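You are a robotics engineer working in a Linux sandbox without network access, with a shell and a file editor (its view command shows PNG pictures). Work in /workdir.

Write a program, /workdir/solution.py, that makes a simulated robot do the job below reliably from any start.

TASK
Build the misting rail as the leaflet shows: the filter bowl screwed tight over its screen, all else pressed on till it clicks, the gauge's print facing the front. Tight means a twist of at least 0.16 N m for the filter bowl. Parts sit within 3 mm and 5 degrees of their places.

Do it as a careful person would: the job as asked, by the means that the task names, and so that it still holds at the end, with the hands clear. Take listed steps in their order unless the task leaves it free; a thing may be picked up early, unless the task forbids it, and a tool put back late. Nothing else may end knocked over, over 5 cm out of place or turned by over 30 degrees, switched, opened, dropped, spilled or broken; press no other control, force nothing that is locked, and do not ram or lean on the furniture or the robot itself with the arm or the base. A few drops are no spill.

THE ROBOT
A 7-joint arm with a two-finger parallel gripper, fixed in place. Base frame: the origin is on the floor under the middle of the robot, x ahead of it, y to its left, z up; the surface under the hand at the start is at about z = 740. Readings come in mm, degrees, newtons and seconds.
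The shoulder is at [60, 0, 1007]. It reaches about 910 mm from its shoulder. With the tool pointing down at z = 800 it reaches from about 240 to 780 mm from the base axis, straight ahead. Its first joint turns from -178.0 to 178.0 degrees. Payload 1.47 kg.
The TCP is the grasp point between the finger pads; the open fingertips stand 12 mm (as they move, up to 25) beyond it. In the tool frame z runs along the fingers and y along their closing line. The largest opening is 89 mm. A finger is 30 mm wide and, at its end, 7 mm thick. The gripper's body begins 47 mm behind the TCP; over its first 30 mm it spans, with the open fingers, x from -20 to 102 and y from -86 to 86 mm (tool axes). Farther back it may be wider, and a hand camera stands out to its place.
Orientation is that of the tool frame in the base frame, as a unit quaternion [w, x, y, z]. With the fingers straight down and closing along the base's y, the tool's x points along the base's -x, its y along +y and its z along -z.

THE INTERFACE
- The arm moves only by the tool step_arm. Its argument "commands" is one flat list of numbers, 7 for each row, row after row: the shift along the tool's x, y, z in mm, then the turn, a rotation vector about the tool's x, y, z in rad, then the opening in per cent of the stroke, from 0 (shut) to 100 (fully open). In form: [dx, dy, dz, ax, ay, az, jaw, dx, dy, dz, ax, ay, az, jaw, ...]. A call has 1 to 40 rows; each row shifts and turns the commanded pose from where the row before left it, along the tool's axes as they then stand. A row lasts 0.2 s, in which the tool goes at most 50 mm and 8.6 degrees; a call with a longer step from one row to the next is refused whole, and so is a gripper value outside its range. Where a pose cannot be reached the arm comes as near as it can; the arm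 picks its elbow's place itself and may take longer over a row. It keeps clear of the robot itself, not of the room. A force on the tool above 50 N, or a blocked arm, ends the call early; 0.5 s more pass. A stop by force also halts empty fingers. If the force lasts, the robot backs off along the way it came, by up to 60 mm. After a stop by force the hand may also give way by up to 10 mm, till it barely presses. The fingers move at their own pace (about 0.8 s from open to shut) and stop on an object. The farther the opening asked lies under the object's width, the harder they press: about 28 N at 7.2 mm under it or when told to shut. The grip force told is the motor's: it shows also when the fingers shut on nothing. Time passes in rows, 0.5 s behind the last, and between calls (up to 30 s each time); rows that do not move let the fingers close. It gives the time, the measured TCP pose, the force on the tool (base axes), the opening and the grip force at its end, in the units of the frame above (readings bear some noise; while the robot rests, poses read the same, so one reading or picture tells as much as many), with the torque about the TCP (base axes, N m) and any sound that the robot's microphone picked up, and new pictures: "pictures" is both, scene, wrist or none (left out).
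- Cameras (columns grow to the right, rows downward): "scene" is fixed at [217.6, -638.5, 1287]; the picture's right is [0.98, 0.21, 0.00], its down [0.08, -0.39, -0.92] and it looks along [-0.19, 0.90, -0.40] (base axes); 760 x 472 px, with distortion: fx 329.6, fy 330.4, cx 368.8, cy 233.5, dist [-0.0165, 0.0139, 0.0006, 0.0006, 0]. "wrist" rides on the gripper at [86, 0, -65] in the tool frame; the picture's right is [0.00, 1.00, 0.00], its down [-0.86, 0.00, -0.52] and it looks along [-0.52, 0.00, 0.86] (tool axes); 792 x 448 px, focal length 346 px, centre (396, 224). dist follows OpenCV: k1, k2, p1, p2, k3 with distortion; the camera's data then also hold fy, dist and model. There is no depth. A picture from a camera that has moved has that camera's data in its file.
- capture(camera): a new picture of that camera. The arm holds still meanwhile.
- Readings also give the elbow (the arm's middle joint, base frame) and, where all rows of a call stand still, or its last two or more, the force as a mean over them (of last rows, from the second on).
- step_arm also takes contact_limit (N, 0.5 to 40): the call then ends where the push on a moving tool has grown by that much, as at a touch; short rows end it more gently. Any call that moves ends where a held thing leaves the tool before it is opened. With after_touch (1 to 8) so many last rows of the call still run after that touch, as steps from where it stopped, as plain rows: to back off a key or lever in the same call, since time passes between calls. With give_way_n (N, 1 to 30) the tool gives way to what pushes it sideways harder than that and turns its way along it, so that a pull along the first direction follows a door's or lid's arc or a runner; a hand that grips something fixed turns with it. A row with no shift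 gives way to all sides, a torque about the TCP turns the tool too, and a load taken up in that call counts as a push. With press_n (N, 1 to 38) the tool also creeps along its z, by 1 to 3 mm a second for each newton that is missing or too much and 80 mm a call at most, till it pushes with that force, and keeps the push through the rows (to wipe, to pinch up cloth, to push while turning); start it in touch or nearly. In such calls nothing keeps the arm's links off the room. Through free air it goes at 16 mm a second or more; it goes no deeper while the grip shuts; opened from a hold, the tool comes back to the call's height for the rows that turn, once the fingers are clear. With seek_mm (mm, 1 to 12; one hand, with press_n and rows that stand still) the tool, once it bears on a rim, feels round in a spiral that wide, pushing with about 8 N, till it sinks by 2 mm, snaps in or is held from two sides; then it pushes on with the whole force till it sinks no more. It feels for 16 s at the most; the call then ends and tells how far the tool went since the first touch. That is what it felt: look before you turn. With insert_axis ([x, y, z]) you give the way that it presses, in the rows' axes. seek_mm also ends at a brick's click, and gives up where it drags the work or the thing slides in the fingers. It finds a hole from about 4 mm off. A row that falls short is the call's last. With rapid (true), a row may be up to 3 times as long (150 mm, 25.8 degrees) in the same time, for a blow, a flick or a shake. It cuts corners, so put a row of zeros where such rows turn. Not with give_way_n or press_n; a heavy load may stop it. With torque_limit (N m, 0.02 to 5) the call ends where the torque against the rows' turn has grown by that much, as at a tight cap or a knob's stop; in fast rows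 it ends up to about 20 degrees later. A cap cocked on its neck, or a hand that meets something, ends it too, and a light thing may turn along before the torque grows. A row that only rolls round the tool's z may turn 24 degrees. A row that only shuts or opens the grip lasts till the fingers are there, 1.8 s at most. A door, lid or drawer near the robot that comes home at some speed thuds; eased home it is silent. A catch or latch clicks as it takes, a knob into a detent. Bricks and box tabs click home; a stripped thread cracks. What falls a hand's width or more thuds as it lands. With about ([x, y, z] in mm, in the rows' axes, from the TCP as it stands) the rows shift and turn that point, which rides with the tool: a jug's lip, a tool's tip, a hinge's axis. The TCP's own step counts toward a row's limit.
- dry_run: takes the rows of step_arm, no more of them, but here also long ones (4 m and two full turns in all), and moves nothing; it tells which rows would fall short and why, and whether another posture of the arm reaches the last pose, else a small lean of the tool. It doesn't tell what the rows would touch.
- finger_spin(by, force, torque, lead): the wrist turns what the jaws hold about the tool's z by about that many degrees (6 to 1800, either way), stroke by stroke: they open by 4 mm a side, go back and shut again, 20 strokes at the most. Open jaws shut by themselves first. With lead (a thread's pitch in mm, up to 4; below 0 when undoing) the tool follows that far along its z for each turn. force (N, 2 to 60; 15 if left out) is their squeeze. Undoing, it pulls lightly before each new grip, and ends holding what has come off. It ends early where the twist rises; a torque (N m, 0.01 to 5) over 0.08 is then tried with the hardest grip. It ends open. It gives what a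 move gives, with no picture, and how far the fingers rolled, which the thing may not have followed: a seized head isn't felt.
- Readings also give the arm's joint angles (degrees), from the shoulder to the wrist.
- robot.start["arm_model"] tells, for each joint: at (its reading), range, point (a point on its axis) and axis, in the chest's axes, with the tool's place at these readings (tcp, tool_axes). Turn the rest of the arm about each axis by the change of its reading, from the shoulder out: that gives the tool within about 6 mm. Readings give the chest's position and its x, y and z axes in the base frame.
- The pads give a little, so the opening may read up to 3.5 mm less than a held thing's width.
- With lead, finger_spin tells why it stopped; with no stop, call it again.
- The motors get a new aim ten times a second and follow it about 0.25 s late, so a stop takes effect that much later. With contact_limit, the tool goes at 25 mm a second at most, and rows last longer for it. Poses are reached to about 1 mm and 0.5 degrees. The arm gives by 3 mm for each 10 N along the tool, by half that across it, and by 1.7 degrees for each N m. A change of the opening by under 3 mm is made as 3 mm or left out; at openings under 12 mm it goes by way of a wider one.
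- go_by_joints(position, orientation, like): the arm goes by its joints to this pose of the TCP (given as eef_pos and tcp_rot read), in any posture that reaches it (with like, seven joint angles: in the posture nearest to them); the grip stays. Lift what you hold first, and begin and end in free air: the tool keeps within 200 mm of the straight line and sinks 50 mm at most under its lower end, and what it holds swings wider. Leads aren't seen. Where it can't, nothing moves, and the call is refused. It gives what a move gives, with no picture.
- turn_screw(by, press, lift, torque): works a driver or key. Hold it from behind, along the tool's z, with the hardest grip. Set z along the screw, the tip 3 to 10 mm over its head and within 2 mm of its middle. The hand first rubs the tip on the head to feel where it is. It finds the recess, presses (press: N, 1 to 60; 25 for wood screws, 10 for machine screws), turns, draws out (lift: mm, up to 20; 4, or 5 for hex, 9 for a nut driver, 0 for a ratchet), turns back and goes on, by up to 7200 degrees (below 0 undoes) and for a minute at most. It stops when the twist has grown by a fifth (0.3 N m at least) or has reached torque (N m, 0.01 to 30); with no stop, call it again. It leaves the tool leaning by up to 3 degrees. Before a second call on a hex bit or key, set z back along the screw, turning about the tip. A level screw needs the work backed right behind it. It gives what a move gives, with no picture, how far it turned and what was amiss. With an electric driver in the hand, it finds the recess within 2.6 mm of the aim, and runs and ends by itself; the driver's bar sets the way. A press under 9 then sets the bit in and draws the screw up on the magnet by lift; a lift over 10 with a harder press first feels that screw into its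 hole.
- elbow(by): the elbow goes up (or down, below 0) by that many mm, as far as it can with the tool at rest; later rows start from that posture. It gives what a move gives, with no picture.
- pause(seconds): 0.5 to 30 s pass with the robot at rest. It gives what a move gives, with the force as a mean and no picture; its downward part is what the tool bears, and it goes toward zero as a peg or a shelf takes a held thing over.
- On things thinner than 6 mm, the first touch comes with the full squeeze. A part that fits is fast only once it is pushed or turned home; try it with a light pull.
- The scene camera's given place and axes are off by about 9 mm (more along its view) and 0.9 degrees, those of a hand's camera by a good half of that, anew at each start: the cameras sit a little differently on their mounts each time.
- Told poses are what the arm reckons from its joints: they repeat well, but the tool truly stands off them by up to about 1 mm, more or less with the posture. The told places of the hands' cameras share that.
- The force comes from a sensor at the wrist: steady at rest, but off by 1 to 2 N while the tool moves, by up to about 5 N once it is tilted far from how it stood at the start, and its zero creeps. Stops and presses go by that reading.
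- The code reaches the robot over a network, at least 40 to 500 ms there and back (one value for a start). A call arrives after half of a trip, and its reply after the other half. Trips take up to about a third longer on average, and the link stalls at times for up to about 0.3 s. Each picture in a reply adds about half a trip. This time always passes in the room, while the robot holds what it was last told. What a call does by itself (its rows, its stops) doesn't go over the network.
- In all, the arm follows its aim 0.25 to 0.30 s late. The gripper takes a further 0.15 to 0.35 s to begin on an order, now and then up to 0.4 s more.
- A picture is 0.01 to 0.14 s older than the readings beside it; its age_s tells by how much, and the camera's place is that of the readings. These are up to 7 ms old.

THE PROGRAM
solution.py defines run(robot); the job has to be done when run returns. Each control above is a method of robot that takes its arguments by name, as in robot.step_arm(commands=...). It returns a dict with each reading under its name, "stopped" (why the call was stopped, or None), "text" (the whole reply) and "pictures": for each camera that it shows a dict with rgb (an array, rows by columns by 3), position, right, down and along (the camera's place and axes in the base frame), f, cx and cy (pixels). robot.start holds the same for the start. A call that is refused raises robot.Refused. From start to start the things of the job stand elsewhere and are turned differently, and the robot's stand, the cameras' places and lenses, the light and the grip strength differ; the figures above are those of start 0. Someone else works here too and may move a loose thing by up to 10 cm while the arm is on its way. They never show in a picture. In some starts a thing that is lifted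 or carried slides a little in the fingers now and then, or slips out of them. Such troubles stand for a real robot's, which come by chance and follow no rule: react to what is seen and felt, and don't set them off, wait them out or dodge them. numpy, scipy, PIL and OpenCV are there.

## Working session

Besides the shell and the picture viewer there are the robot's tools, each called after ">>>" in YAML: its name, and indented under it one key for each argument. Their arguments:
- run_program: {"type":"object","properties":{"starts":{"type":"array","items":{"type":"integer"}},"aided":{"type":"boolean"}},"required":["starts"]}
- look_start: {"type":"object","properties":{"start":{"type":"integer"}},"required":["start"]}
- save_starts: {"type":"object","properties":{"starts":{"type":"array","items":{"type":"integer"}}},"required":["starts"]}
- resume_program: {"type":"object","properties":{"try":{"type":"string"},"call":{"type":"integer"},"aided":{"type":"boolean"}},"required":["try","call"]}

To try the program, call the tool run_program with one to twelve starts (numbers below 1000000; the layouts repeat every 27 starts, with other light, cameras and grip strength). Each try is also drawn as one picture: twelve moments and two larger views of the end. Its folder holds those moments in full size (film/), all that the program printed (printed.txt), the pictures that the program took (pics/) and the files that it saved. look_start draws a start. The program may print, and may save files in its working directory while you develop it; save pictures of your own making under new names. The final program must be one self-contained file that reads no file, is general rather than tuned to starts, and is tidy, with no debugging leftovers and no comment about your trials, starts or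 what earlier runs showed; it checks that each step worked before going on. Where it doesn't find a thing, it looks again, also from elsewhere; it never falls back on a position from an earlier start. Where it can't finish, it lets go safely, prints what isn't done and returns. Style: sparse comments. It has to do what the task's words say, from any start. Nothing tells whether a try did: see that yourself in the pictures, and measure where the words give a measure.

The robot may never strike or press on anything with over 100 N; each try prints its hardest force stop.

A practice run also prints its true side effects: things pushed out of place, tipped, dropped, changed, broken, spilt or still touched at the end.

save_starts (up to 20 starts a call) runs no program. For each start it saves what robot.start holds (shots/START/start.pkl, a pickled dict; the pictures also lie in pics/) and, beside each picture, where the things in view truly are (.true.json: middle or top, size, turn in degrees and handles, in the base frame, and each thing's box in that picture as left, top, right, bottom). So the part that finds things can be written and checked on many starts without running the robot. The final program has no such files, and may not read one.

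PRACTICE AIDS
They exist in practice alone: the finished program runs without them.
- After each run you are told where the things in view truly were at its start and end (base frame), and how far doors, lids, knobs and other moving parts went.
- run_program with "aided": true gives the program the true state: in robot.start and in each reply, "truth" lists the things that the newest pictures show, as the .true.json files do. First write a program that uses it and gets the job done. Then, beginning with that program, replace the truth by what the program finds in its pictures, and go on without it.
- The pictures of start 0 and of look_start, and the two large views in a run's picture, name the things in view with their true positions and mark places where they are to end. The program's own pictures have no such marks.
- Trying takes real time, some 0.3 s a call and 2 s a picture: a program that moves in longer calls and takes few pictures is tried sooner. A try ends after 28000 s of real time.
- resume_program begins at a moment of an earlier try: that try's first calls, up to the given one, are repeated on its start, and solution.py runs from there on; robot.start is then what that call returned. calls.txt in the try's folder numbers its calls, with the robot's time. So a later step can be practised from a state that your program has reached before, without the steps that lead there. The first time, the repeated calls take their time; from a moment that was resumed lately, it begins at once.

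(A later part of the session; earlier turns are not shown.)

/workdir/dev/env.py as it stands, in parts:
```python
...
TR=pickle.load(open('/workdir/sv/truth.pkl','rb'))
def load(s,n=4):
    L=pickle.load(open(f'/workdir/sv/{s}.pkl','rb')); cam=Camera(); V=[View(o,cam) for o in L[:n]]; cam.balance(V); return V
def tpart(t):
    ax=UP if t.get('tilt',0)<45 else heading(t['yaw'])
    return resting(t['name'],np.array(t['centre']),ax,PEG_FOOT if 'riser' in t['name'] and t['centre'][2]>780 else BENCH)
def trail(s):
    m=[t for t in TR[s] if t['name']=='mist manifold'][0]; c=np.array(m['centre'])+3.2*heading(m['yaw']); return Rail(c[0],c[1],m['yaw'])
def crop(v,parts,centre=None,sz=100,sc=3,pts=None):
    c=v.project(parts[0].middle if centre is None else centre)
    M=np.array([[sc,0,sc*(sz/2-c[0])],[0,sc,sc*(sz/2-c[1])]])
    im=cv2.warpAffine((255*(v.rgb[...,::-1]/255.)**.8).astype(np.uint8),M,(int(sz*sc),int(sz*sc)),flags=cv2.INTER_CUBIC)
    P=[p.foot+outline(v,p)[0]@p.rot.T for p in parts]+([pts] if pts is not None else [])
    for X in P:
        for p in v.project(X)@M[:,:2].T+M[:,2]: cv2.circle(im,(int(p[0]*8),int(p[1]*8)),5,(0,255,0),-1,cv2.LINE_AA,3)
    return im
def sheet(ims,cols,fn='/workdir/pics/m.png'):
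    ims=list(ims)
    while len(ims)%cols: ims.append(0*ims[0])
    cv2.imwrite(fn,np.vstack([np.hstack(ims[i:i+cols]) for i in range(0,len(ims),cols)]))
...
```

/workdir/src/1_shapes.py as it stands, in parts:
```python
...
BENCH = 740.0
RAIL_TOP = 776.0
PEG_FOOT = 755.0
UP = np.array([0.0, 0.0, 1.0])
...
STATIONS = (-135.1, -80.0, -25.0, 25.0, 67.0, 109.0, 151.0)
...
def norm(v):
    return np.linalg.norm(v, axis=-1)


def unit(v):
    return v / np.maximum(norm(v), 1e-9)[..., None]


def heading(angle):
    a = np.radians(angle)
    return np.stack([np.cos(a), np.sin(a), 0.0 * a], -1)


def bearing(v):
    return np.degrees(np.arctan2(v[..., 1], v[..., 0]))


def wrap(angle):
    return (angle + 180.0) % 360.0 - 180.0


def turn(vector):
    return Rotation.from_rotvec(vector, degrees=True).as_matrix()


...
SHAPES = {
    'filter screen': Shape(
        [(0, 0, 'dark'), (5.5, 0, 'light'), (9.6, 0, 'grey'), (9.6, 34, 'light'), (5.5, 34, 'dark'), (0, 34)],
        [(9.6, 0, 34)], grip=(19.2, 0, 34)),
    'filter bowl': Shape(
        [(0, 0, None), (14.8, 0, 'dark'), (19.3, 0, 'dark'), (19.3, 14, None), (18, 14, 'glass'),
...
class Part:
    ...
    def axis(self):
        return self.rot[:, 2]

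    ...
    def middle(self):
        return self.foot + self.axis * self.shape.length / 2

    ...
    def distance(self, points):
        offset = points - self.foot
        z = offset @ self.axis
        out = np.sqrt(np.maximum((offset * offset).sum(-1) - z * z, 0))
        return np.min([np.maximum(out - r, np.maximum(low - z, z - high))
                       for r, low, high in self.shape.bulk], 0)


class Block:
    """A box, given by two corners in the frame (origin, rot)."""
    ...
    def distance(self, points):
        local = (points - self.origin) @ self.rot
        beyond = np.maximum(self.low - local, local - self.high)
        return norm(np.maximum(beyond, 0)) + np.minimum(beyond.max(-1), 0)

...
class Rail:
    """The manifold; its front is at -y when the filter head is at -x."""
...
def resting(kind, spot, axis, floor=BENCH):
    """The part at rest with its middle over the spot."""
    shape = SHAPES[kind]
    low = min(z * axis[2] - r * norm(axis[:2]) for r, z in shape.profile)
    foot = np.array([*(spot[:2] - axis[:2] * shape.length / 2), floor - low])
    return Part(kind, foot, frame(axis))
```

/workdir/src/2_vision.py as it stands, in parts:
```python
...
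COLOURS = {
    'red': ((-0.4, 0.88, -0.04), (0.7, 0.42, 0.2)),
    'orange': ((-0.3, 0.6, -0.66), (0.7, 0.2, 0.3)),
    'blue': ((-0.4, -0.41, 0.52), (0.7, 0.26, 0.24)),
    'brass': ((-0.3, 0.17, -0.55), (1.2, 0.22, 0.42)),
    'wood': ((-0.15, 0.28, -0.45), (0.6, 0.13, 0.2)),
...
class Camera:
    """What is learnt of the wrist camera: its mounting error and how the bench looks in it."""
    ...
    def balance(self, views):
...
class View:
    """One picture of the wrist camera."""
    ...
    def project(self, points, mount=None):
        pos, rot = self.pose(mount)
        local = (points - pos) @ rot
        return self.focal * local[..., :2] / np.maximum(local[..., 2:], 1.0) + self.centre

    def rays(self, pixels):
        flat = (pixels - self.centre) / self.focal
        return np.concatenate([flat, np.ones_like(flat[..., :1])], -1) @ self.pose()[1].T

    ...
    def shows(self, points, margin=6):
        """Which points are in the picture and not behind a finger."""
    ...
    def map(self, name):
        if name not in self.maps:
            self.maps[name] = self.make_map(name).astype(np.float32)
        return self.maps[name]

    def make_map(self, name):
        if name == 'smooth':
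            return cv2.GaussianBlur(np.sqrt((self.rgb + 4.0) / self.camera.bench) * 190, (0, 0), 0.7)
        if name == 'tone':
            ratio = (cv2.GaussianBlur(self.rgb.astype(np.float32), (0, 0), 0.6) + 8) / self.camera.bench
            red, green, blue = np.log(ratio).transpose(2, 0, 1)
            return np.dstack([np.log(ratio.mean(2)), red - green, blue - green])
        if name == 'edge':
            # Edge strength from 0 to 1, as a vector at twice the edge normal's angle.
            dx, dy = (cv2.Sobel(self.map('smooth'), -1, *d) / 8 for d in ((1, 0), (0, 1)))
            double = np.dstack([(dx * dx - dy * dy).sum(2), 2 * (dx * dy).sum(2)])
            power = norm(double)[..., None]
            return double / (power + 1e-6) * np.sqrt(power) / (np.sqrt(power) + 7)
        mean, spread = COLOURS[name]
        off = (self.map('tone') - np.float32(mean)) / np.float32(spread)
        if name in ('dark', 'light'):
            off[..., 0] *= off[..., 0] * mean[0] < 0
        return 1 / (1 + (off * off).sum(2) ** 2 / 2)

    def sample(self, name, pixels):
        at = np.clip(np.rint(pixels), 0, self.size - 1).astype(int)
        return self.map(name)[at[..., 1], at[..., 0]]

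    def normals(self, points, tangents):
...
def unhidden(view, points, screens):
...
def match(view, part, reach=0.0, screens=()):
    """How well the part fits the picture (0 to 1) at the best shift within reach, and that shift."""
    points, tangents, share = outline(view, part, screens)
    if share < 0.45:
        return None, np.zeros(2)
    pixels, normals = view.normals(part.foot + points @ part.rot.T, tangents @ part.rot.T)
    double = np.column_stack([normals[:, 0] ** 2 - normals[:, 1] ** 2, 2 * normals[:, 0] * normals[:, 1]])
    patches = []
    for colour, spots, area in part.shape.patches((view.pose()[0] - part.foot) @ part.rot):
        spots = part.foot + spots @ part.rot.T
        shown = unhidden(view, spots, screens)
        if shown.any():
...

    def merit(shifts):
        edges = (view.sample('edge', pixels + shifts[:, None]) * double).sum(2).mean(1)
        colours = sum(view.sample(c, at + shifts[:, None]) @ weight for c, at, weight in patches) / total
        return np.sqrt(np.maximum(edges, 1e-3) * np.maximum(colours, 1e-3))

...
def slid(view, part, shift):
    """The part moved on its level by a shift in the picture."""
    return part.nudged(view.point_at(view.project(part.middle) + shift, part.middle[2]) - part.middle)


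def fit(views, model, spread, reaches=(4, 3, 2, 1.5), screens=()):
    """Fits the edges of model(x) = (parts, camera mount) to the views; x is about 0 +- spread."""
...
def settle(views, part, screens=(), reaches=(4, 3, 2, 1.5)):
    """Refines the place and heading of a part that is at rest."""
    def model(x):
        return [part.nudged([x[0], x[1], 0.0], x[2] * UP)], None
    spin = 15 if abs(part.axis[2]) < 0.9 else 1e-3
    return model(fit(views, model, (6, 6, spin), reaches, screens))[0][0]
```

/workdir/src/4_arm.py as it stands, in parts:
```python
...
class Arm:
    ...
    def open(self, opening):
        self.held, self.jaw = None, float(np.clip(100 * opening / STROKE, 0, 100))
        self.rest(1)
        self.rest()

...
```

```bash
cd /workdir && python - <<'E'
s=open('src/2_vision.py').read()
s=s.replace("""        mean, spread = COLOURS[name]
""","""        if name == 'contrast':
            # The tone against that of the wider surroundings.
            small = np.clip(cv2.resize(self.map('tone'), None, fx=0.25, fy=0.25) * 70 + 160, 0, 255)
            around = cv2.resize(cv2.medianBlur(small.astype(np.uint8), 31), tuple(self.size))
            return self.map('tone') - (around - 159.5) / 70
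        if name == 'odd':
            return np.clip(norm(self.map('contrast') / np.float32([0.6, 0.4, 0.4])) * 1.2 - 0.2, 0, 1)
        if name == 'tinted':
            return norm(self.map('contrast')[..., 1:]) > 0.2
        if name == 'plain':
            return norm(self.map('tone') / np.float32([0.45, 0.1, 0.1])) < 1
        if name == 'speck':
            yellow = cv2.GaussianBlur(self.map('tone') @ np.float32([0, 1, -1]), (0, 0), 1)
            speck = cv2.morphologyEx(yellow, cv2.MORPH_TOPHAT, np.ones((15, 15)))
            return cv2.dilate(np.clip(speck * 5 - 0.2, 0, 1), np.ones((7, 7)))
        mean, spread = COLOURS[name]
""")
open('src/2_vision.py','w').write(s)
E
cat > src/3_finding.py <<'E'


class Ground:
    """Views merged into maps of a level plane."""

    CELL, REACH = 3.0, 960.0

    def __init__(self, views, height, screens=()):
        line = np.arange(-self.REACH, self.REACH, self.CELL)
        self.points = np.stack([*np.meshgrid(line, line, indexing='ij'), np.full((len(line),) * 2, height)], -1)
        flat = self.points.reshape(-1, 3)
        inside = np.flatnonzero((norm(flat[:, :2]) < self.REACH) & (norm(flat[:, :2]) > 240))
        self.lookups, count = [], np.zeros(len(flat))
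        for view in views:
            pixels = view.project(flat[inside])
            near = ((pixels > 0) & (pixels < view.size)).all(1) & (norm(flat[inside] - view.pose()[0]) < 800)
            cells, pixels = inside[near], pixels[near]
            shown = view.shows(flat[cells]) & (view.sample(silhouette(view, screens), pixels) == 0)
            self.lookups.append((view, cells[shown], pixels[shown].astype(np.float32)))
            count[cells[shown]] += 1
        self.count = count.reshape(self.points.shape[:2])

    def merged(self, name):
        total = np.zeros(self.count.size, np.float32)
        for view, cells, pixels in self.lookups:
            total[cells] += view.sample(name, pixels)
        return total.reshape(self.count.shape) / np.maximum(self.count, 1)

    def blobs(self, level, size, least, most):
        """The middles of the strongest blobs of about that size."""
        spread = size / self.CELL / 3
        response = cv2.GaussianBlur(level, (0, 0), spread) - cv2.GaussianBlur(level, (0, 0), 2.5 * spread)
        peaks = (response == ndimage.maximum_filter(response, 5)) & (response > least)
        return self.points[peaks][np.argsort(-response[peaks])[:most]]


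def silhouette(view, blocks):
    mask = np.zeros(view.size[::-1], np.uint8)
    pos, rot = view.pose()
    for block in blocks:
        corners = block.corners()
        points = np.vstack([np.linspace(a, b, 6) for a, b in itertools.combinations(corners, 2)])
        points = points[(points - pos) @ rot[:, 2] > 30]
        if len(points) > 2:
            cv2.fillConvexPoly(mask, cv2.convexHull(np.int32(view.project(points))), 1)
    return mask


def find_leaflets(views):
    """The standing leaflets, from printed features that two views share."""
    sift, features, points = cv2.SIFT_create(contrastThreshold=0.02), [], [np.zeros((0, 3))]
    for view in views:
        keys, codes = sift.detectAndCompute(np.clip(view.map('smooth').mean(2), 0, 255).astype(np.uint8), None)
        if len(keys) > 2:
            features.append((view.pose()[0], unit(view.rays(np.array([k.pt for k in keys]))), codes))
    for (a, rays_a, codes_a), (b, rays_b, codes_b) in itertools.combinations(features, 2):
        if not 60 < norm(a - b) < 330:
            continue
        pairs = np.array([(m.queryIdx, m.trainIdx) for m, n in cv2.BFMatcher().knnMatch(codes_a, codes_b, k=2)
                          if m.distance < 0.75 * n.distance], int).reshape(-1, 2)
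        ray_a, ray_b = rays_a[pairs[:, 0]], rays_b[pairs[:, 1]]
        across = np.cross(ray_a, ray_b)
        square = (across * across).sum(1) + 1e-9
        on_a = a + ray_a * ((np.cross(b - a, ray_b) * across).sum(1) / square)[:, None]
        on_b = b + ray_b * ((np.cross(b - a, ray_a) * across).sum(1) / square)[:, None]
        points.append((on_a + on_b)[(norm(on_a - on_b) < 8) & (square > 0.02)] / 2)
    points = np.vstack(points)
    points = points[(points[:, 2] > BENCH + 10) & (points[:, 2] < BENCH + 280) & (norm(points[:, :2]) < 1250)]
    points = np.unique(np.round(points / 8), axis=0) * 8

    leaflets = []
    while len(points) > 25 and len(leaflets) < 3:
        best = (0,)
        for yaw in range(0, 360, 2):
            rot = turn(yaw * UP) @ turn([-27.0, 0.0, 0.0])
            local = (points - BENCH * UP) @ rot
            votes, xs, ys = np.histogram2d(local[:, 0], local[:, 1], (np.arange(-1300, 1300, 20), np.arange(200, 1300, 4)))
            votes = cv2.boxFilter(votes, -1, (5, 21), normalize=False, borderType=cv2.BORDER_CONSTANT)
            i, j = np.unravel_index(votes.argmax(), votes.shape)
            if votes[i, j] > best[0]:
                best = votes[i, j], rot, local, (abs(local[:, 0] - xs[i] - 10) < 215) & (abs(local[:, 1] - ys[j] - 2) < 12)
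        if best[0] < 25:
            break
        _, rot, local, on = best
        slope = np.polyfit(local[on, 0], local[on, 1], 1)[0]
        rot = turn(np.degrees(slope) / rot[2, 2] * UP) @ rot
        local = (points - BENCH * UP) @ rot
        left, right = np.percentile(local[on, 0], (0.5, 99.5))
        half = 210 + max(420 - (right - left), 0) / 2
        face = np.median(local[on, 1])
        origin = BENCH * UP + rot @ [(left + right) / 2, face, -face * rot[2, 1] / rot[2, 2]]
        leaflet = Block(origin, rot, (-half, -3, 0), (half, 12, 300))
        stand = Block(origin, turn(bearing(rot[:, 0]) * UP), (-half, 50, 0), (half, 195, 100))
        if np.ptp(points[on, 2]) > 70 and right - left > 150:
            leaflets.append((leaflet, stand))
        points = points[leaflet.distance(points) > 40]
    return [block for pair in leaflets for block in pair]


def find_rail(views, leaflets):
    """The manifold, roughly: a dark head with a row of brass specks."""
    ground = Ground(views, RAIL_TOP + 7, leaflets)
    yaws, along = np.arange(0.0, 360.0, 1.5), np.array(STATIONS[1:]) - STATIONS[0]
    along = np.r_[along, along - 21]
    best = (0.0,)
    for head in ground.blobs(ground.merged('odd') * ground.merged('dark'), 26, 0.03, 25):
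        spots = head + heading(yaws)[:, None] * along[:, None]
        total, count = np.zeros(spots.shape[:2]), np.full(spots.shape[:2], 0.5)
        for view in views:
            shown = view.shows(spots)
            total += shown * view.sample('speck', view.project(spots))
            count += shown
        mean = total / count
        merit = (mean[:, :6] - mean[:, 6:]).clip(0).__pow__(0.5).mean(1) ** 2
        if merit.max() > best[0]:
            best = merit.max(), head, yaws[merit.argmax()]
    if best[0] < 0.2:
        return None
    return Rail(*(best[1] - STATIONS[0] * heading(best[2]))[:2], best[2])


def align_rail(views, rail, reach, calibrate=False):
    """Refines the manifold's pose from its stations, and with it the camera's mounting if asked."""
    camera = views[0].camera
    spread = np.array([8, 8, 3] + ([6, 6, 6, 0.8, 0.8, 0.8] if calibrate else []))
    for search in (reach, 4):
        start, mount = rail.pose, camera.mount.copy()

        def unpack(x):
            return Rail(*(start + x[:3])), mount + (x[3:] if calibrate else 0)

        sights = []
        for view, (i, station) in itertools.product(views, enumerate(rail.stations)):
            merit, shift = match(view, station, search)
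            if merit and merit > 0.3:
                sights.append((view, i, view.project(station.middle) + shift, merit))
        if len(sights) < len(spread) or len({sight[1] for sight in sights}) < 3:
            return None

        def errors(x):
            trial, eye = unpack(x)
            return np.concatenate([merit * (view.project(trial.stations[i].middle, eye) - pixel)
                                   for view, i, pixel, merit in sights] + [0.3 * x / spread])

        x = np.zeros(len(spread))
        for scale in (3.0, 0.7):
            x = least_squares(errors, x, loss='soft_l1' if scale > 1 else 'cauchy', f_scale=scale).x
        rail, camera.mount = unpack(x)
    start, mount = rail.pose, camera.mount.copy()

    def model(x):
        trial, eye = unpack(x)
        return trial.stations, eye

    rail, camera.mount = unpack(fit(views, model, spread, (3, 2, 1.5)))
    return rail


def nearest_views(views, part, screens, count):
    points = np.linspace(part.foot, part.foot + part.axis * part.shape.length, 4) + 4 * UP
    ranked = sorted(views, key=lambda view: norm(view.pose()[0] - part.middle))
    return list(itertools.islice((v for v in ranked if v.shows(points, 20).all()
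                                  and unhidden(v, points, screens).mean() > 0.7), count))


def rate(views, part, screens=(), slack=1.5):
    merits = [match(view, part, slack, screens)[0] for view in views]
    merits = [merit for merit in merits if merit is not None]
    return np.mean(merits) if merits else 0.0


def rests(kind, spot, unusual):
    """The ways in which a part may rest; the kit comes in the usual ones."""
    upright = [resting(kind, spot, UP)]
    lying = [resting(kind, spot, heading(yaw)) for yaw in np.arange(0.0, 360.0, 10 if 'riser' in kind else 20)]
    if unusual:
        overturned = [] if 'riser' in kind or 'nozzle' in kind or 'screen' in kind else [resting(kind, spot, -UP)]
        return upright + lying + overturned
    return lying if 'nozzle' in kind else upright + lying if 'bowl' in kind else [] if 'riser' in kind else upright


def best_rest(views, poses, reach, screens):
    """The pose that fits the views best once it is shifted and refined, and its merit."""
    views = nearest_views(views, poses[0], screens, 4) if poses else []
    if not views:
        return 0.0, None
    tries = [(*match(views[0], pose, reach), pose) for pose in poses]
    tries = sorted((t for t in tries if t[0] and t[0] > 0.25), key=lambda t: -t[0])
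    found = [(0.0, None)]
    for _, shift, pose in tries[:4]:
        part = settle(views, slid(views[0], pose, shift), reaches=(4, 3, 2))
        found.append((rate(views, part, screens), part))
    return max(found, key=lambda f: f[0])


def find_strip(ground):
    """The wooden strip with the risers' pegs."""
    wood = cv2.morphologyEx(np.uint8(ground.merged('wood') > 0.3), cv2.MORPH_CLOSE, np.ones((7, 7)))
    labels, count = ndimage.label(cv2.morphologyEx(wood, cv2.MORPH_OPEN, np.ones((3, 3))))
    strips = []
    for label in range(1, count + 1):
        cells = ground.points[labels == label, :2].astype(np.float32)
        centre, (long, wide), yaw = cv2.minAreaRect(cells)
        if wide > long:
            long, wide, yaw = wide, long, yaw + 90
        if abs(long - 182) < 22 and abs(wide - 52) < 16:
            strips.append(Block(np.array([*centre, BENCH]), turn(yaw * UP), (-92, -27, 0), (92, 27, 15)))
    return min(strips, key=lambda strip: norm(strip.origin), default=None)


def find_parts(views, kinds, blocks, known=(), unusual=False):
    """Candidates (merit, part) of these kinds that stand apart from what is known, best first."""
    ground = Ground(views, BENCH + 12, blocks)
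    screens = [*blocks, *known]
    found = []
    strip = find_strip(ground) if any('riser' in kind for kind in kinds) else None
    if strip:
        for along, kind in itertools.product((-66, -22, 22, 66), kinds):
            if 'riser' in kind:
                peg = resting(kind, strip.origin + along * strip.rot[:, 0], UP, PEG_FOOT)
                found.append(best_rest(views, [peg], 12, screens))
    colours = {colour: ground.merged(colour) for colour in ('red', 'orange', 'blue')}
    tinted = ground.merged('tinted')
    for spot in ground.blobs(ground.merged('odd'), 22, 0.06, 60):
        if any(solid.distance(spot) < 4 for solid in screens + ([strip] if strip else [])):
            continue
        near = norm(ground.points - spot) < 10
        for kind in kinds:
            colour = next((c for c in colours if c in SHAPES[kind].colours), None)
            if colours[colour][near].mean() > 0.2 if colour else tinted[near].mean() < 0.5:
                found.append(best_rest(views, rests(kind, spot, unusual), 6 + 0.35 * SHAPES[kind].length, screens))
    found = [(merit, part) for merit, part in found
             if part and all(solid.distance(part.middle) > 3 for solid in screens)]
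    return sorted(found, key=lambda f: -f[0]), strip
E
python - <<'E'
s=open('/workdir/src/2_vision.py').read()
s=s.replace("""    def sample(self, name, pixels):
        at = np.clip(np.rint(pixels), 0, self.size - 1).astype(int)
        return self.map(name)[at[..., 1], at[..., 0]]
""","""    def sample(self, name, pixels):
        at = np.clip(np.rint(pixels), 0, self.size - 1).astype(int)
        return (self.map(name) if isinstance(name, str) else name)[at[..., 1], at[..., 0]]
""")
open('/workdir/src/2_vision.py','w').write(s)
E
cat > dev/t3.py <<'E'
exec(open('/workdir/dev/env.py').read())
KINDS=[k for k in SHAPES if SHAPES[k].grip]
def load2(s):
    L=pickle.load(open(f'/workdir/runs/017_start{s}/L.pkl','rb')); cam=Camera(); V=[View(o,cam) for o in L]; cam.balance(V[:13]); 
    T={}
    for o in L:
        for t in o['truth']: T[t['name']]=t
    return V,T
if __name__=='__main__':
  for s in map(int,sys.argv[1:]):
    t0=time.time(); V,T=load2(s); lf=find_leaflets(V[:13]); t1=time.time()
    rail=find_rail(V[:13],lf); t2=time.time(); tr=trail(s%27)
    t=T['misting rail leaflet']; R=turn(t['yaw']*UP); o=np.array([*t['centre'][:2],740.])-96*R[:,1]
    print('==',s,'leaflets',[((b.origin-o)@R).round()[:2].tolist()+[round(wrap(bearing(b.rot[:,0])-t['yaw']),1),round(b.high[0])] for b in lf[::2]],'rail',None if rail is None else wrap(rail.pose-tr.pose))
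    if rail is None: continue
    rail=align_rail(V[13:],rail,14,True); t3=time.time()
    print(' rail',wrap(rail.pose-tr.pose),'mount',V[0].camera.mount,np.array([rate(V[13:],p,slack=0) for p in rail.stations]))
    F,strip=find_parts(V,KINDS,lf+[rail.plate,rail.body,rail.inlet]); t4=time.time()
    TP=[tpart(t) for t in TR[s%27] if t['name'] in SHAPES]; used=set(); out=[]
    for m,p in F:
        if m<.3: continue
        k=[i for i,q in enumerate(TP) if q.kind==p.kind and norm(q.middle-p.middle)<8]
        if k and k[0] in used: continue
        if k: used.add(k[0]); q=TP[k[0]]; out.append(f"{p.kind[:9]} {m:.2f} e{norm(q.middle-p.middle):.1f}/{np.degrees(np.arccos(np.clip(q.axis@p.axis,-1,1))):.0f}")
        elif not any(norm(TP[i].foot-p.foot)<25 or norm(TP[i].middle-p.middle)<25 for i in used): out.append(f"FALSE {p.kind} {m:.2f} {p.middle.round()}")
    print('  ',' | '.join(out),'MISSING',[q.kind for i,q in enumerate(TP) if i not in used],np.diff([t0,t1,t2,t3,t4]).round(1))
E
python dev/t3.py 27 28 29 31 36
```

```text
== 27 leaflets [[2.0, -3.0, np.float64(-1.0), 219], [-699.0, -1.0, np.float64(1.5), 217], [-636.0, -117.0, np.float64(3.9), 224]] rail [ 3.63 -4.32 -0.5 ]
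 rail [0.43 0.88 0.28] mount [ 0.56 -0.87  8.76 -0.23 -0.58 -0.19] [0.8  0.69 0.73 0.73 0.71 0.68 0.69]
   pressure  0.83 e1.1/0 | valve whe 0.72 e0.8/0 | filter sc 0.71 e1.5/0 | long rise 0.70 e1.5/0 | long rise 0.69 e1.0/0 | blue nozz 0.69 e0.3/1 | orange no 0.64 e0.3/2 | filter bo 0.63 e1.2/0 | short ris 0.63 e1.3/0 | blue nozz 0.61 e0.9/2 | short ris 0.61 e0.9/0 | orange no 0.61 e0.6/0 | FALSE filter bowl 0.56 [ 400. -389.  759.] | FALSE filter bowl 0.44 [-543.  589.  759.] | FALSE filter bowl 0.41 [ -2. 288. 759.] | FALSE filter screen 0.40 [-551.  529.  757.] | FALSE filter screen 0.40 [-15. 273. 757.] | FALSE filter bowl 0.39 [-82. 354. 759.] | FALSE filter bowl 0.38 [-200.  867.  767.] | FALSE filter bowl 0.37 [178. 690. 759.] | FALSE filter bowl 0.37 [380.  66. 759.] | FALSE pressure gauge 0.36 [-196.  855.  755.] | FALSE filter bowl 0.36 [-38. 272. 759.] | FALSE filter bowl 0.35 [-614.  598.  759.] | FALSE filter screen 0.35 [-328.  309.  757.] | FALSE filter bowl 0.35 [-159.  238.  759.] | FALSE filter bowl 0.35 [-324.  307.  759.] | FALSE filter screen 0.35 [-143.  227.  757.] | FALSE filter bowl 0.35 [-90. 399. 767.] | FALSE filter bowl 0.34 [-150.  219.  759.] | FALSE filter bowl 0.34 [ 378. -108.  759.] | FALSE filter screen 0.31 [472. 552. 757.] | FALSE filter screen 0.31 [-563.  586.  757.] | FALSE filter screen 0.31 [403.  75. 757.] | FALSE filter screen 0.30 [ 361. -455.  757.] | FALSE filter bowl 0.30 [-428.  382.  759.] MISSING [] [ 2.4  1.6  0.7 15.5]
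== 28 leaflets [[4.0, 9.0, np.float64(-0.7), 219], [-554.0, -58.0, np.float64(7.8), 337]] rail [-1.06 -2.33 -0.5 ]
 rail [-1.34  0.68  0.06] mount [-2.2  -1.66 -1.8  -0.45 -0.42  0.04] [0.76 0.63 0.68 0.7  0.7  0.69 0.67]
   pressure  0.83 e2.2/0 | valve whe 0.71 e2.6/0 | long rise 0.70 e1.8/0 | filter sc 0.66 e1.3/0 | orange no 0.64 e2.0/0 | long rise 0.62 e1.9/0 | blue nozz 0.58 e2.4/1 | orange no 0.58 e1.8/3 | blue nozz 0.58 e2.7/1 | filter bo 0.57 e1.6/0 | short ris 0.56 e1.8/0 | short ris 0.55 e1.7/0 | FALSE filter bowl 0.55 [359. 349. 759.] | FALSE filter bowl 0.48 [-157.  176.  759.] | FALSE filter bowl 0.46 [-162.  233.  759.] | FALSE filter bowl 0.44 [359. 178. 759.] | FALSE filter bowl 0.41 [149. 435. 759.] | FALSE filter bowl 0.41 [430. 854. 767.] | FALSE filter bowl 0.40 [-251.  352.  759.] | FALSE filter screen 0.38 [436. 860. 757.] | FALSE filter bowl 0.38 [361. -45. 759.] | FALSE filter screen 0.37 [337. 268. 757.] | FALSE filter bowl 0.37 [-123.  325.  759.] | FALSE filter bowl 0.37 [-134.  309.  759.] | FALSE filter bowl 0.34 [-115.  273.  759.] | FALSE pressure gauge 0.34 [-166.  173.  755.] | FALSE filter bowl 0.34 [295. 245. 759.] | FALSE filter bowl 0.34 [295. 244. 759.] | FALSE filter screen 0.34 [324. 174. 757.] | FALSE filter screen 0.33 [-144.  235.  757.] | FALSE blue nozzle 0.32 [472. 751. 750.] | FALSE pressure gauge 0.32 [-155.  232.  755.] | FALSE filter bowl 0.31 [928. -39. 759.] | FALSE filter bowl 0.31 [930. -41. 759.] MISSING [] [ 1.7  1.1  0.5 11.7]
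== 29 leaflets [[3.0, -1.0, np.float64(-1.3), 220], [-686.0, 69.0, np.float64(-2.3), 321]] rail [ 6.22 -5.13 -1.5 ]
 rail [0.85 0.99 0.17] mount [-3.98 -3.85 -1.59 -0.26 -0.83 -0.24] [0.82 0.68 0.71 0.73 0.71 0.69 0.7 ]
   pressure  0.83 e0.3/0 | filter sc 0.74 e0.5/0 | valve whe 0.72 e0.2/0 | long rise 0.71 e0.8/0 | long rise 0.71 e0.9/0 | orange no 0.70 e0.4/2 | blue nozz 0.70 e0.6/0 | blue nozz 0.64 e0.8/1 | orange no 0.64 e1.3/1 | short ris 0.62 e0.5/0 | short ris 0.61 e1.2/0 | filter bo 0.59 e0.4/0 | FALSE filter bowl 0.55 [ 768. -467.  759.] | FALSE filter bowl 0.47 [-159.  237.  759.] | FALSE filter bowl 0.43 [-259.  333.  767.] | FALSE filter screen 0.42 [-359.  534.  757.] | FALSE filter bowl 0.41 [ 422. -267.  759.] | FALSE filter screen 0.40 [-436.  535.  757.] | FALSE filter bowl 0.39 [-289.  483.  759.] | FALSE orange nozzle 0.39 [-541.  350.  750.] | FALSE filter screen 0.35 [-254.  341.  757.] | FALSE filter bowl 0.34 [385. -97. 759.] | FALSE filter screen 0.34 [-153.  181.  757.] | FALSE filter bowl 0.33 [ 673. -305.  759.] | FALSE filter bowl 0.33 [ 382. -100.  759.] | FALSE filter bowl 0.33 [-338.  531.  759.] | FALSE filter bowl 0.33 [-313.  538.  767.] | FALSE pressure gauge 0.32 [-256.  334.  755.] | FALSE filter screen 0.31 [-281.  568.  757.] | FALSE filter screen 0.31 [ 666. -298.  757.] | FALSE valve wheel 0.31 [-434.  348.  753.] | FALSE filter bowl 0.30 [-417.  528.  759.] MISSING [] [ 2.2  1.7  0.5 10.5]
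== 31 leaflets [[1.0, -9.0, np.float64(-0.1), 219], [-698.0, -173.0, np.float64(11.8), 221]] rail [-7.31  1.23  1.  ]
 rail [-0.47  0.94  0.44] mount [-0.75 -2.42  4.52  0.21  0.39 -0.15] [0.79 0.67 0.72 0.73 0.72 0.72 0.65]
   FALSE filter bowl 0.83 [ 331. -374.  759.] | pressure  0.81 e1.0/0 | valve whe 0.71 e1.8/0 | long rise 0.69 e1.3/0 | long rise 0.68 e1.4/0 | blue nozz 0.65 e1.0/0 | orange no 0.63 e1.4/1 | filter sc 0.62 e0.8/0 | short ris 0.58 e1.6/0 | short ris 0.58 e1.0/0 | blue nozz 0.56 e1.3/1 | orange no 0.55 e1.7/2 | filter bo 0.54 e1.5/0 | FALSE filter bowl 0.45 [ 561. -120.  759.] | FALSE filter screen 0.40 [-16. 272. 757.] | FALSE filter bowl 0.39 [ -2. 284. 759.] | FALSE filter bowl 0.38 [107. 688. 759.] | FALSE filter bowl 0.37 [928. 232. 759.] | FALSE filter screen 0.35 [-373.  316.  757.] | FALSE filter bowl 0.35 [-303.  285.  759.] | FALSE filter bowl 0.35 [-435.  393.  759.] | FALSE filter bowl 0.35 [-148.  222.  759.] | FALSE filter bowl 0.34 [683. -10. 759.] | FALSE filter bowl 0.34 [730.  36. 759.] | FALSE filter bowl 0.33 [-18. 555. 767.] | FALSE pressure gauge 0.33 [-18. 562. 755.] | FALSE filter bowl 0.33 [-121.  379.  759.] | FALSE filter screen 0.32 [ -6. 834. 757.] | FALSE pressure gauge 0.32 [ 324. -399.  755.] | FALSE filter screen 0.32 [-141.  241.  757.] | FALSE filter bowl 0.32 [-430.  383.  759.] | FALSE filter bowl 0.31 [906. 210. 759.] | FALSE filter screen 0.31 [-16. 563. 757.] | FALSE filter screen 0.31 [ 349. -414.  757.] | FALSE filter bowl 0.31 [-358.  312.  759.] MISSING [] [ 2.1  1.3  0.5 13.7]
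== 36 leaflets [[-2.0, -22.0, np.float64(0.8), 221], [-602.0, 49.0, np.float64(-9.2), 324]] rail [-1.93  0.5   1.  ]
 rail [-0.31 -0.4  -0.2 ] mount [ 1.43 -2.74 17.44 -0.22  0.35  0.74] [0.78 0.66 0.7  0.72 0.71 0.71 0.69]
   pressure  0.81 e0.9/0 | valve whe 0.76 e1.6/0 | filter sc 0.75 e1.2/0 | long rise 0.73 e0.6/0 | long rise 0.69 e0.7/0 | blue nozz 0.65 e0.8/2 | blue nozz 0.61 e1.7/1 | filter bo 0.60 e2.2/0 | short ris 0.60 e0.8/0 | orange no 0.58 e0.9/4 | short ris 0.58 e0.9/0 | orange no 0.57 e1.8/1 | FALSE filter bowl 0.56 [-17. 282. 759.] | FALSE filter bowl 0.52 [-201.  240.  759.] | FALSE filter bowl 0.50 [-204.  339.  759.] | FALSE filter bowl 0.49 [ 427. -143.  759.] | FALSE filter bowl 0.47 [-28. 339. 759.] | FALSE filter bowl 0.45 [-150.  218.  759.] | FALSE filter bowl 0.44 [-151.  216.  759.] | FALSE filter bowl 0.44 [-195.  351.  759.] | FALSE filter bowl 0.42 [531. 759. 767.] | FALSE filter bowl 0.41 [-132.  303.  759.] | FALSE filter screen 0.37 [-143.  227.  757.] | FALSE filter screen 0.37 [-143.  227.  757.] | FALSE filter screen 0.36 [-16. 272. 757.] | FALSE filter screen 0.36 [-216.  328.  757.] | FALSE filter screen 0.35 [-204.  242.  757.] | FALSE filter bowl 0.35 [266. 223. 759.] | FALSE filter bowl 0.35 [263. 238. 759.] | FALSE filter bowl 0.35 [-118.  333.  759.] | FALSE filter screen 0.34 [-422.  145.  757.] | FALSE filter bowl 0.33 [ 337. -220.  759.] | FALSE filter bowl 0.33 [-57. 274. 759.] | FALSE filter screen 0.33 [ 431. -146.  757.] MISSING [] [ 1.6  1.4  0.6 13.4]
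```

```bash
cd /workdir && python - <<'E'
s=open('src/3_finding.py').read()
s=s.replace("""    tinted = ground.merged('tinted')
""","""    tinted, plain = ground.merged('tinted'), ground.merged('plain')
""")
s=s.replace("""        near = norm(ground.points - spot) < 10
        for kind in kinds:
""","""        away = norm(ground.points - spot)
        near, around = away < 10, (away > 30) & (away < 55) & (ground.count > 0)
        if not around.any() or plain[around].mean() < 0.6:
            continue
        for kind in kinds:
""")
open('src/3_finding.py','w').write(s)
s=open('src/2_vision.py').read()
s=s.replace("""    def merit(shifts):
        edges = (view.sample('edge', pixels + shifts[:, None]) * double).sum(2).mean(1)
""","""    # Every side of the part has to find its edges.
    sides = np.maximum((pixels - pixels.mean(0)) @ heading(np.arange(0.0, 360.0, 60.0))[:, :2].T, 0) + 1e-3
    sides /= sides.sum(0)

    def merit(shifts):
        edges = (view.sample('edge', pixels + shifts[:, None]) * double).sum(2)
        edges = 0.7 * edges.mean(1) + 0.3 * (edges @ sides).min(1)
""")
s=s.replace("if share < 0.45:","if share < 0.45 or len(points) < 8:")
open('src/2_vision.py','w').write(s)
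E
sed -i 's/if m<.3: continue/if m<.36: continue/; s/print(.  .,. | ..join(out)/print("  "," | ".join(o for i,o in enumerate(out) if i>8 or "FALSE" in o or "bo" in o)/' dev/t3.py; python dev/t3.py 27 28 29 31 36 37 13 46 21 24 | sed 's/np.float64//g'
```

```text
== 27 leaflets [[2.0, -3.0, (-1.0), 219], [-699.0, -1.0, (1.5), 217], [-636.0, -117.0, (3.9), 224]] rail [ 3.63 -4.32 -0.5 ]
 rail [0.42 0.89 0.28] mount [ 0.58 -0.9   8.75 -0.24 -0.58 -0.19] [0.77 0.69 0.73 0.74 0.71 0.68 0.68]
   blue nozz 0.58 e1.1/1 | orange no 0.57 e0.6/0 | filter bo 0.56 e1.2/0 | FALSE filter bowl 0.45 [ 363. -375.  759.] MISSING [] [1.6 1.2 0.6 7.6]
== 28 leaflets [[4.0, 9.0, (-0.7), 219], [-554.0, -58.0, (7.8), 337]] rail [-1.06 -2.33 -0.5 ]
 rail [-1.36  0.67  0.06] mount [-2.15 -1.58 -1.81 -0.44 -0.44  0.04] [0.74 0.63 0.68 0.71 0.7  0.69 0.67]
   short ris 0.54 e1.8/0 | short ris 0.54 e1.7/0 | filter bo 0.51 e1.5/0 | FALSE filter bowl 0.39 [-157.  176.  759.] | FALSE filter bowl 0.37 [430. 854. 767.] MISSING [] [1.2 1.1 0.5 6.2]
== 29 leaflets [[3.0, -1.0, (-1.3), 220], [-686.0, 69.0, (-2.3), 321]] rail [ 6.22 -5.13 -1.5 ]
 rail [0.85 0.99 0.16] mount [-4.02 -3.75 -1.58 -0.24 -0.82 -0.24] [0.8  0.69 0.71 0.73 0.71 0.69 0.7 ]
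   short ris 0.61 e0.5/0 | short ris 0.60 e1.2/0 | filter bo 0.53 e0.4/0 | FALSE filter bowl 0.39 [-259.  333.  767.] | FALSE orange nozzle 0.36 [-541.  350.  750.] MISSING [] [1.5 1.1 0.5 6.1]
== 31 leaflets [[1.0, -9.0, (-0.1), 219], [-698.0, -173.0, (11.8), 221]] rail [-7.31  1.23  1.  ]
 rail [-0.48  0.94  0.45] mount [-0.51 -2.44  4.48  0.21  0.34 -0.18] [0.78 0.68 0.71 0.73 0.72 0.72 0.66]
   FALSE filter bowl 0.71 [ 332. -373.  759.] | short ris 0.56 e0.9/0 | blue nozz 0.52 e1.4/1 | filter bo 0.50 e1.6/0 MISSING ['orange nozzle'] [1.4 1.1 0.5 6.2]
== 36 leaflets [[-2.0, -22.0, (0.8), 221], [-602.0, 49.0, (-9.2), 324]] rail [-1.93  0.5   1.  ]
 rail [-0.31 -0.4  -0.2 ] mount [ 1.43 -2.81 17.44 -0.23  0.35  0.74] [0.77 0.66 0.7  0.72 0.71 0.71 0.68]
   filter bo 0.54 e2.0/0 | orange no 0.54 e1.8/1 | orange no 0.54 e1.4/1 MISSING [] [1.8 1.1 0.6 6.6]
== 37 leaflets [[2.0, 10.0, (-0.5), 219], [-595.0, -112.0, (8.4), 312]] rail [ 2.48 -5.01  1.  ]
 rail [-0.37 -0.85  0.  ] mount [-0.4   1.24 -4.86  0.04 -0.43 -0.52] [0.79 0.71 0.73 0.71 0.68 0.74 0.75]
   short ris 0.56 e0.9/0 | short ris 0.55 e0.9/0 | FALSE filter bowl 0.47 [695. 336. 759.] | FALSE filter screen 0.37 [539. 712. 757.] MISSING ['filter bowl'] [1.4 1.1 0.5 6.1]
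== 13 leaflets [[1.0, 15.0, (0.4), 218]] rail [2.38 0.51 0.5 ]
 rail [0.85 0.77 0.15] mount [-0.99 -0.36 -6.27 -0.37  0.1  -0.05] [0.74 0.66 0.72 0.65 0.66 0.69 0.7 ]
   filter bo 0.57 e1.3/0 | orange no 0.53 e0.5/2 | short ris 0.51 e0.8/0 | short ris 0.46 e0.3/0 MISSING [] [1.2 1.1 0.5 6.2]
== 46 leaflets [[-5.0, 1.0, (0.0), 219], [950.0, 160.0, (-3.7), 270], [-679.0, 127.0, (-2.2), 252]] rail [ 0.73  8.69 -0.5 ]
 rail [-0.16  0.61  0.09] mount [ 5.48 -1.6   2.53 -0.48  0.21 -0.34] [0.77 0.62 0.67 0.62 0.67 0.7  0.67]
   filter bo 0.54 e0.1/0 | short ris 0.53 e1.0/0 | short ris 0.50 e0.8/0 | FALSE filter screen 0.36 [-287.  875.  757.] | FALSE filter bowl 0.36 [-224.  770.  767.] MISSING ['blue nozzle'] [2.1 1.8 0.6 8.3]
== 21 leaflets [[6.0, -5.0, (-0.6), 218]] rail [-1.  -1.9  0. ]
 rail [ 0.26  1.05 -0.18] mount [-0.81 -0.76  5.47  0.29 -0.01 -0.41] [0.77 0.66 0.69 0.76 0.73 0.69 0.68]
   filter bo 0.53 e0.4/1 | short ris 0.52 e0.4/0 | short ris 0.50 e0.9/0 MISSING [] [1.4 1.4 0.5 5.4]
== 24 leaflets [[-2.0, 8.0, (-0.1), 221], [-569.0, -15.0, (2.7), 344]] rail [ 1.69 -0.27  1.  ]
 rail [-0.07 -0.03  0.47] mount [ 2.77  0.15 -3.35 -0.19  0.07 -0.01] [0.76 0.71 0.74 0.74 0.73 0.7  0.69]
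   filter bo 0.55 e3.7/0 | orange no 0.52 e0.5/0 | blue nozz 0.46 e1.0/1 | FALSE filter bowl 0.39 [486. 799. 767.] MISSING [] [1.1 1.  0.4 5.7]
```

```bash
cd /workdir && cat > dev/t4.py <<'E'
import sys; sys.argv=sys.argv[:1]
exec(open('/workdir/dev/t3.py').read())
ims=[]
for s in (37,24,31):
    V,T=load2(s); lf=find_leaflets(V[:13]); rail=find_rail(V[:13],lf); rail=align_rail(V[13:],rail,14,True)
    bl=lf+[rail.plate,rail.body,rail.inlet]
    p=tpart(T['filter bowl']) if s!=31 else resting('filter bowl',np.array([332,-373.]),heading(0))
    vs=nearest_views(V,p,bl,4)
    g=Ground(V,BENCH+12,bl); i,j=((p.middle[:2]+960)/3).astype(int)
    m=np.dstack([g.merged('odd'),g.merged('plain'),g.count/8])[i-50:i+50,j-50:j+50]
    print([b.round() for b in g.blobs(g.merged('odd'),22,.06,60) if norm(b-p.middle)<60])
    row=[label(crop(v,[p],sz=150,sc=2,pts=np.vstack([b.corners() for b in bl[-3:]])),f'{match(v,p,3,bl)[0] or 0:.2f}') for v in vs]
    while len(row)<4: row.append(np.zeros((300,300,3),np.uint8))
    ims+=row+[cv2.resize(np.uint8(np.clip(m,0,1)*255),(300,300))]
    if s==37: V37,r37=V,rail
sheet(ims,5)
E
python dev/t4.py
```

```text
[array([714., 342., 752.])]
[array([630., 525., 752.])]
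[array([ 330., -408.,  752.])]
```

View /workdir/pics/m.png

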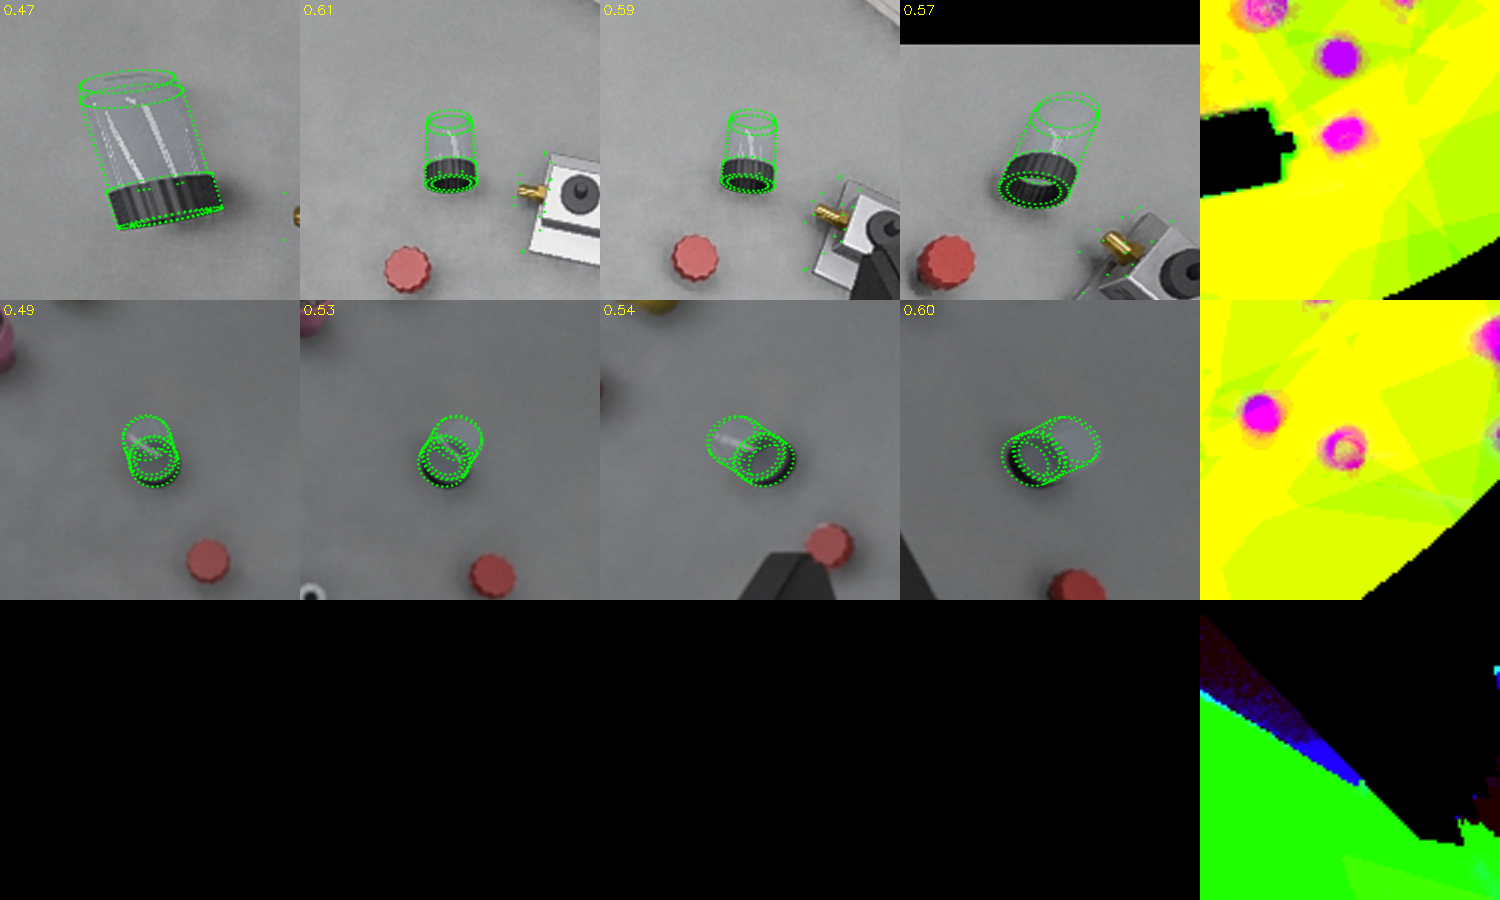

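```bash
cd /workdir && python - <<'E'
s=open('src/3_finding.py').read()
a=s.index("    tries = [(*match(views[0], pose, reach), pose)"); b=s.index("def find_strip")
s=s[:a]+"""    tries = []
    for view, pose in itertools.product(views[:2], poses):
        merit, shift = match(view, pose, reach)
        if merit and merit > 0.25:
            tries.append((merit, slid(view, pose, shift)))
    tries = [part for _, part in sorted(tries, key=lambda t: -t[0])[:12]]
    tries.sort(key=lambda part: -rate(views, part, slack=2.5))
    found = [settle(views, part, reaches=(4, 3, 2)) for part in tries[:3]]
    return max(((rate(views, part, screens), part) for part in found), key=lambda f: f[0], default=(0.0, None))


"""+s[b:]
s=s.replace("""        if not around.any() or plain[around].mean() < 0.6:
            continue
""","""        alone = around.any() and plain[around].mean() > 0.5
""")
s=s.replace("if colours[colour][near].mean() > 0.2 if colour else tinted[near].mean() < 0.5:","if colours[colour][near].mean() > 0.2 if colour else alone and tinted[near].mean() < 0.5:")
s=s.replace("""    for spot in ground.blobs(ground.merged('odd'), 22, 0.06, 60):
        if any(""","""    for spot in ground.blobs(ground.merged('odd') * (ground.count >= min(2, len(views))), 22, 0.06, 60):
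        if norm(spot - centre) > radius or any(""")
s=s.replace("def find_parts(views, kinds, blocks, known=(), unusual=False):","def find_parts(views, kinds, centre, radius, blocks, known=(), unusual=False):")
s=s.replace("merit = (mean[:, :6] - mean[:, 6:]).clip(0).__pow__(0.5).mean(1) ** 2","merit = np.sqrt((mean[:, :6] - mean[:, 6:]).clip(0)).mean(1) ** 2")
open('src/3_finding.py','w').write(s)
E
sed -i 's/find_parts(V,KINDS,lf+/find_parts(V,KINDS,rail.origin,750,lf+/; s/print(.==.,s,.leaflets.*/print("==",s,end="")/; s/^    print(. rail.,wrap.*//' dev/t3.py; python dev/t3.py 27 28 29 31 36 37 13 46 21 24 | sed 's/np.float64//g'
cat > dev/t5.py <<'E'
import sys; sys.argv=sys.argv[:1]
exec(open('/workdir/dev/t3.py').read())
def ortho(v,o,R,w,h,sc):
    g=np.stack(np.meshgrid((np.arange(w*sc)/sc-w/2),-(np.arange(h*sc)/sc-h/2)),-1); P=o+g[...,:1]*R[:,0]+g[...,1:]*R[:,1]
    uv=v.project(P).astype('f'); return cv2.remap(v.rgb[...,::-1].copy(),uv[...,0],uv[...,1],cv2.INTER_CUBIC)
L=pickle.load(open('runs/009_start2/L.pkl','rb')); cam=Camera(); cam.mount=np.array([-3.2,-1.1,.1,.38,-.04,.14])
for o in L: o.setdefault('eef_pos',[0,0,2000.]); o.setdefault('tcp_rot',[0,0,1,0.]); o.setdefault('gripper_width',88)
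V=[View(o,cam) for o in L]; cam.balance(V)
g=settle(V[16:19],resting('pressure gauge',np.array([132,315.]),UP)); R=turn(46*UP)
ims=[ortho(v,g.foot+30*UP,R,44,44,9) for v in V[16:19]]
for im in ims:
    cv2.line(im,(198,0),(198,396),(0,255,0),1); cv2.line(im,(0,396),(396,0),(0,255,0),1)
A=np.hstack(ims)
V,T=load2(29); lf=find_leaflets(V[:13]); rail=find_rail(V[:13],lf); rail=align_rail(V[13:],rail,14,True)
rows=[A]
for v,z in ((V[13],0),(V[14],0),(V[14],-30)):
    im=ortho(v,rail.origin+z*UP,rail.rot,396,100,3)
    for b in ((rail.body,) if z==0 else (rail.plate,rail.inlet)): cv2.rectangle(im,(int((b.low[0]+198)*3),int((50-b.low[1])*3)),(int((b.high[0]+198)*3),int((50-b.high[1])*3)),(0,255,0),1)
    rows.append(im)
cv2.imwrite('pics/m.png',np.vstack(rows))
E
python dev/t5.py
```

```text
== 27   blue nozz 0.59 e0.9/2 | orange no 0.58 e0.6/0 | filter bo 0.56 e1.2/0 | FALSE filter bowl 0.37 [378.  64. 759.] MISSING [] [ 1.6  1.2  0.6 10.2]
== 28   short ris 0.54 e1.8/0 | short ris 0.54 e1.7/0 | filter bo 0.53 e2.1/0 | FALSE filter bowl 0.37 [430. 854. 767.] MISSING [] [1.2 1.  0.5 8.5]
== 29   short ris 0.61 e0.5/0 | short ris 0.60 e1.2/0 | filter bo 0.53 e0.4/0 | FALSE filter screen 0.45 [-362.  346.  757.] | FALSE filter bowl 0.40 [-291.  485.  759.] | FALSE filter bowl 0.37 [-253.  337.  767.] | FALSE filter bowl 0.36 [626. 694. 759.] MISSING [] [1.3 1.  0.5 8.3]
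== 31   blue nozz 0.52 e1.4/1 | orange no 0.51 e1.7/2 | filter bo 0.50 e1.7/0 MISSING [] [1.2 1.  0.4 8.7]
== 36   orange no 0.56 e1.2/1 | orange no 0.55 e1.8/1 | filter bo 0.54 e2.0/0 | FALSE filter bowl 0.37 [530. 757. 767.] MISSING [] [1.2 1.1 0.5 9.5]
== 37   filter bo 0.56 e1.1/0 | short ris 0.56 e0.9/0 | short ris 0.56 e0.9/0 | FALSE filter screen 0.37 [539. 712. 757.] MISSING [] [ 1.6  1.2  0.5 11.5]
== 13   filter bo 0.57 e1.3/0 | orange no 0.53 e0.5/2 | short ris 0.51 e0.8/0 | short ris 0.46 e0.3/0 MISSING [] [1.2 1.  0.5 7.7]
== 46   filter bo 0.54 e0.1/0 | short ris 0.53 e1.0/0 | short ris 0.50 e0.8/0 MISSING [] [1.3 1.  0.5 7.9]
== 21   filter bo 0.53 e0.4/1 | short ris 0.52 e0.4/0 | short ris 0.50 e0.9/0 MISSING [] [1.2 1.  0.5 7.3]
== 24   filter bo 0.55 e3.7/0 | orange no 0.52 e0.5/0 | blue nozz 0.46 e1.0/1 | FALSE filter bowl 0.39 [486. 799. 767.] MISSING [] [ 1.9  1.2  0.5 11.4]
```

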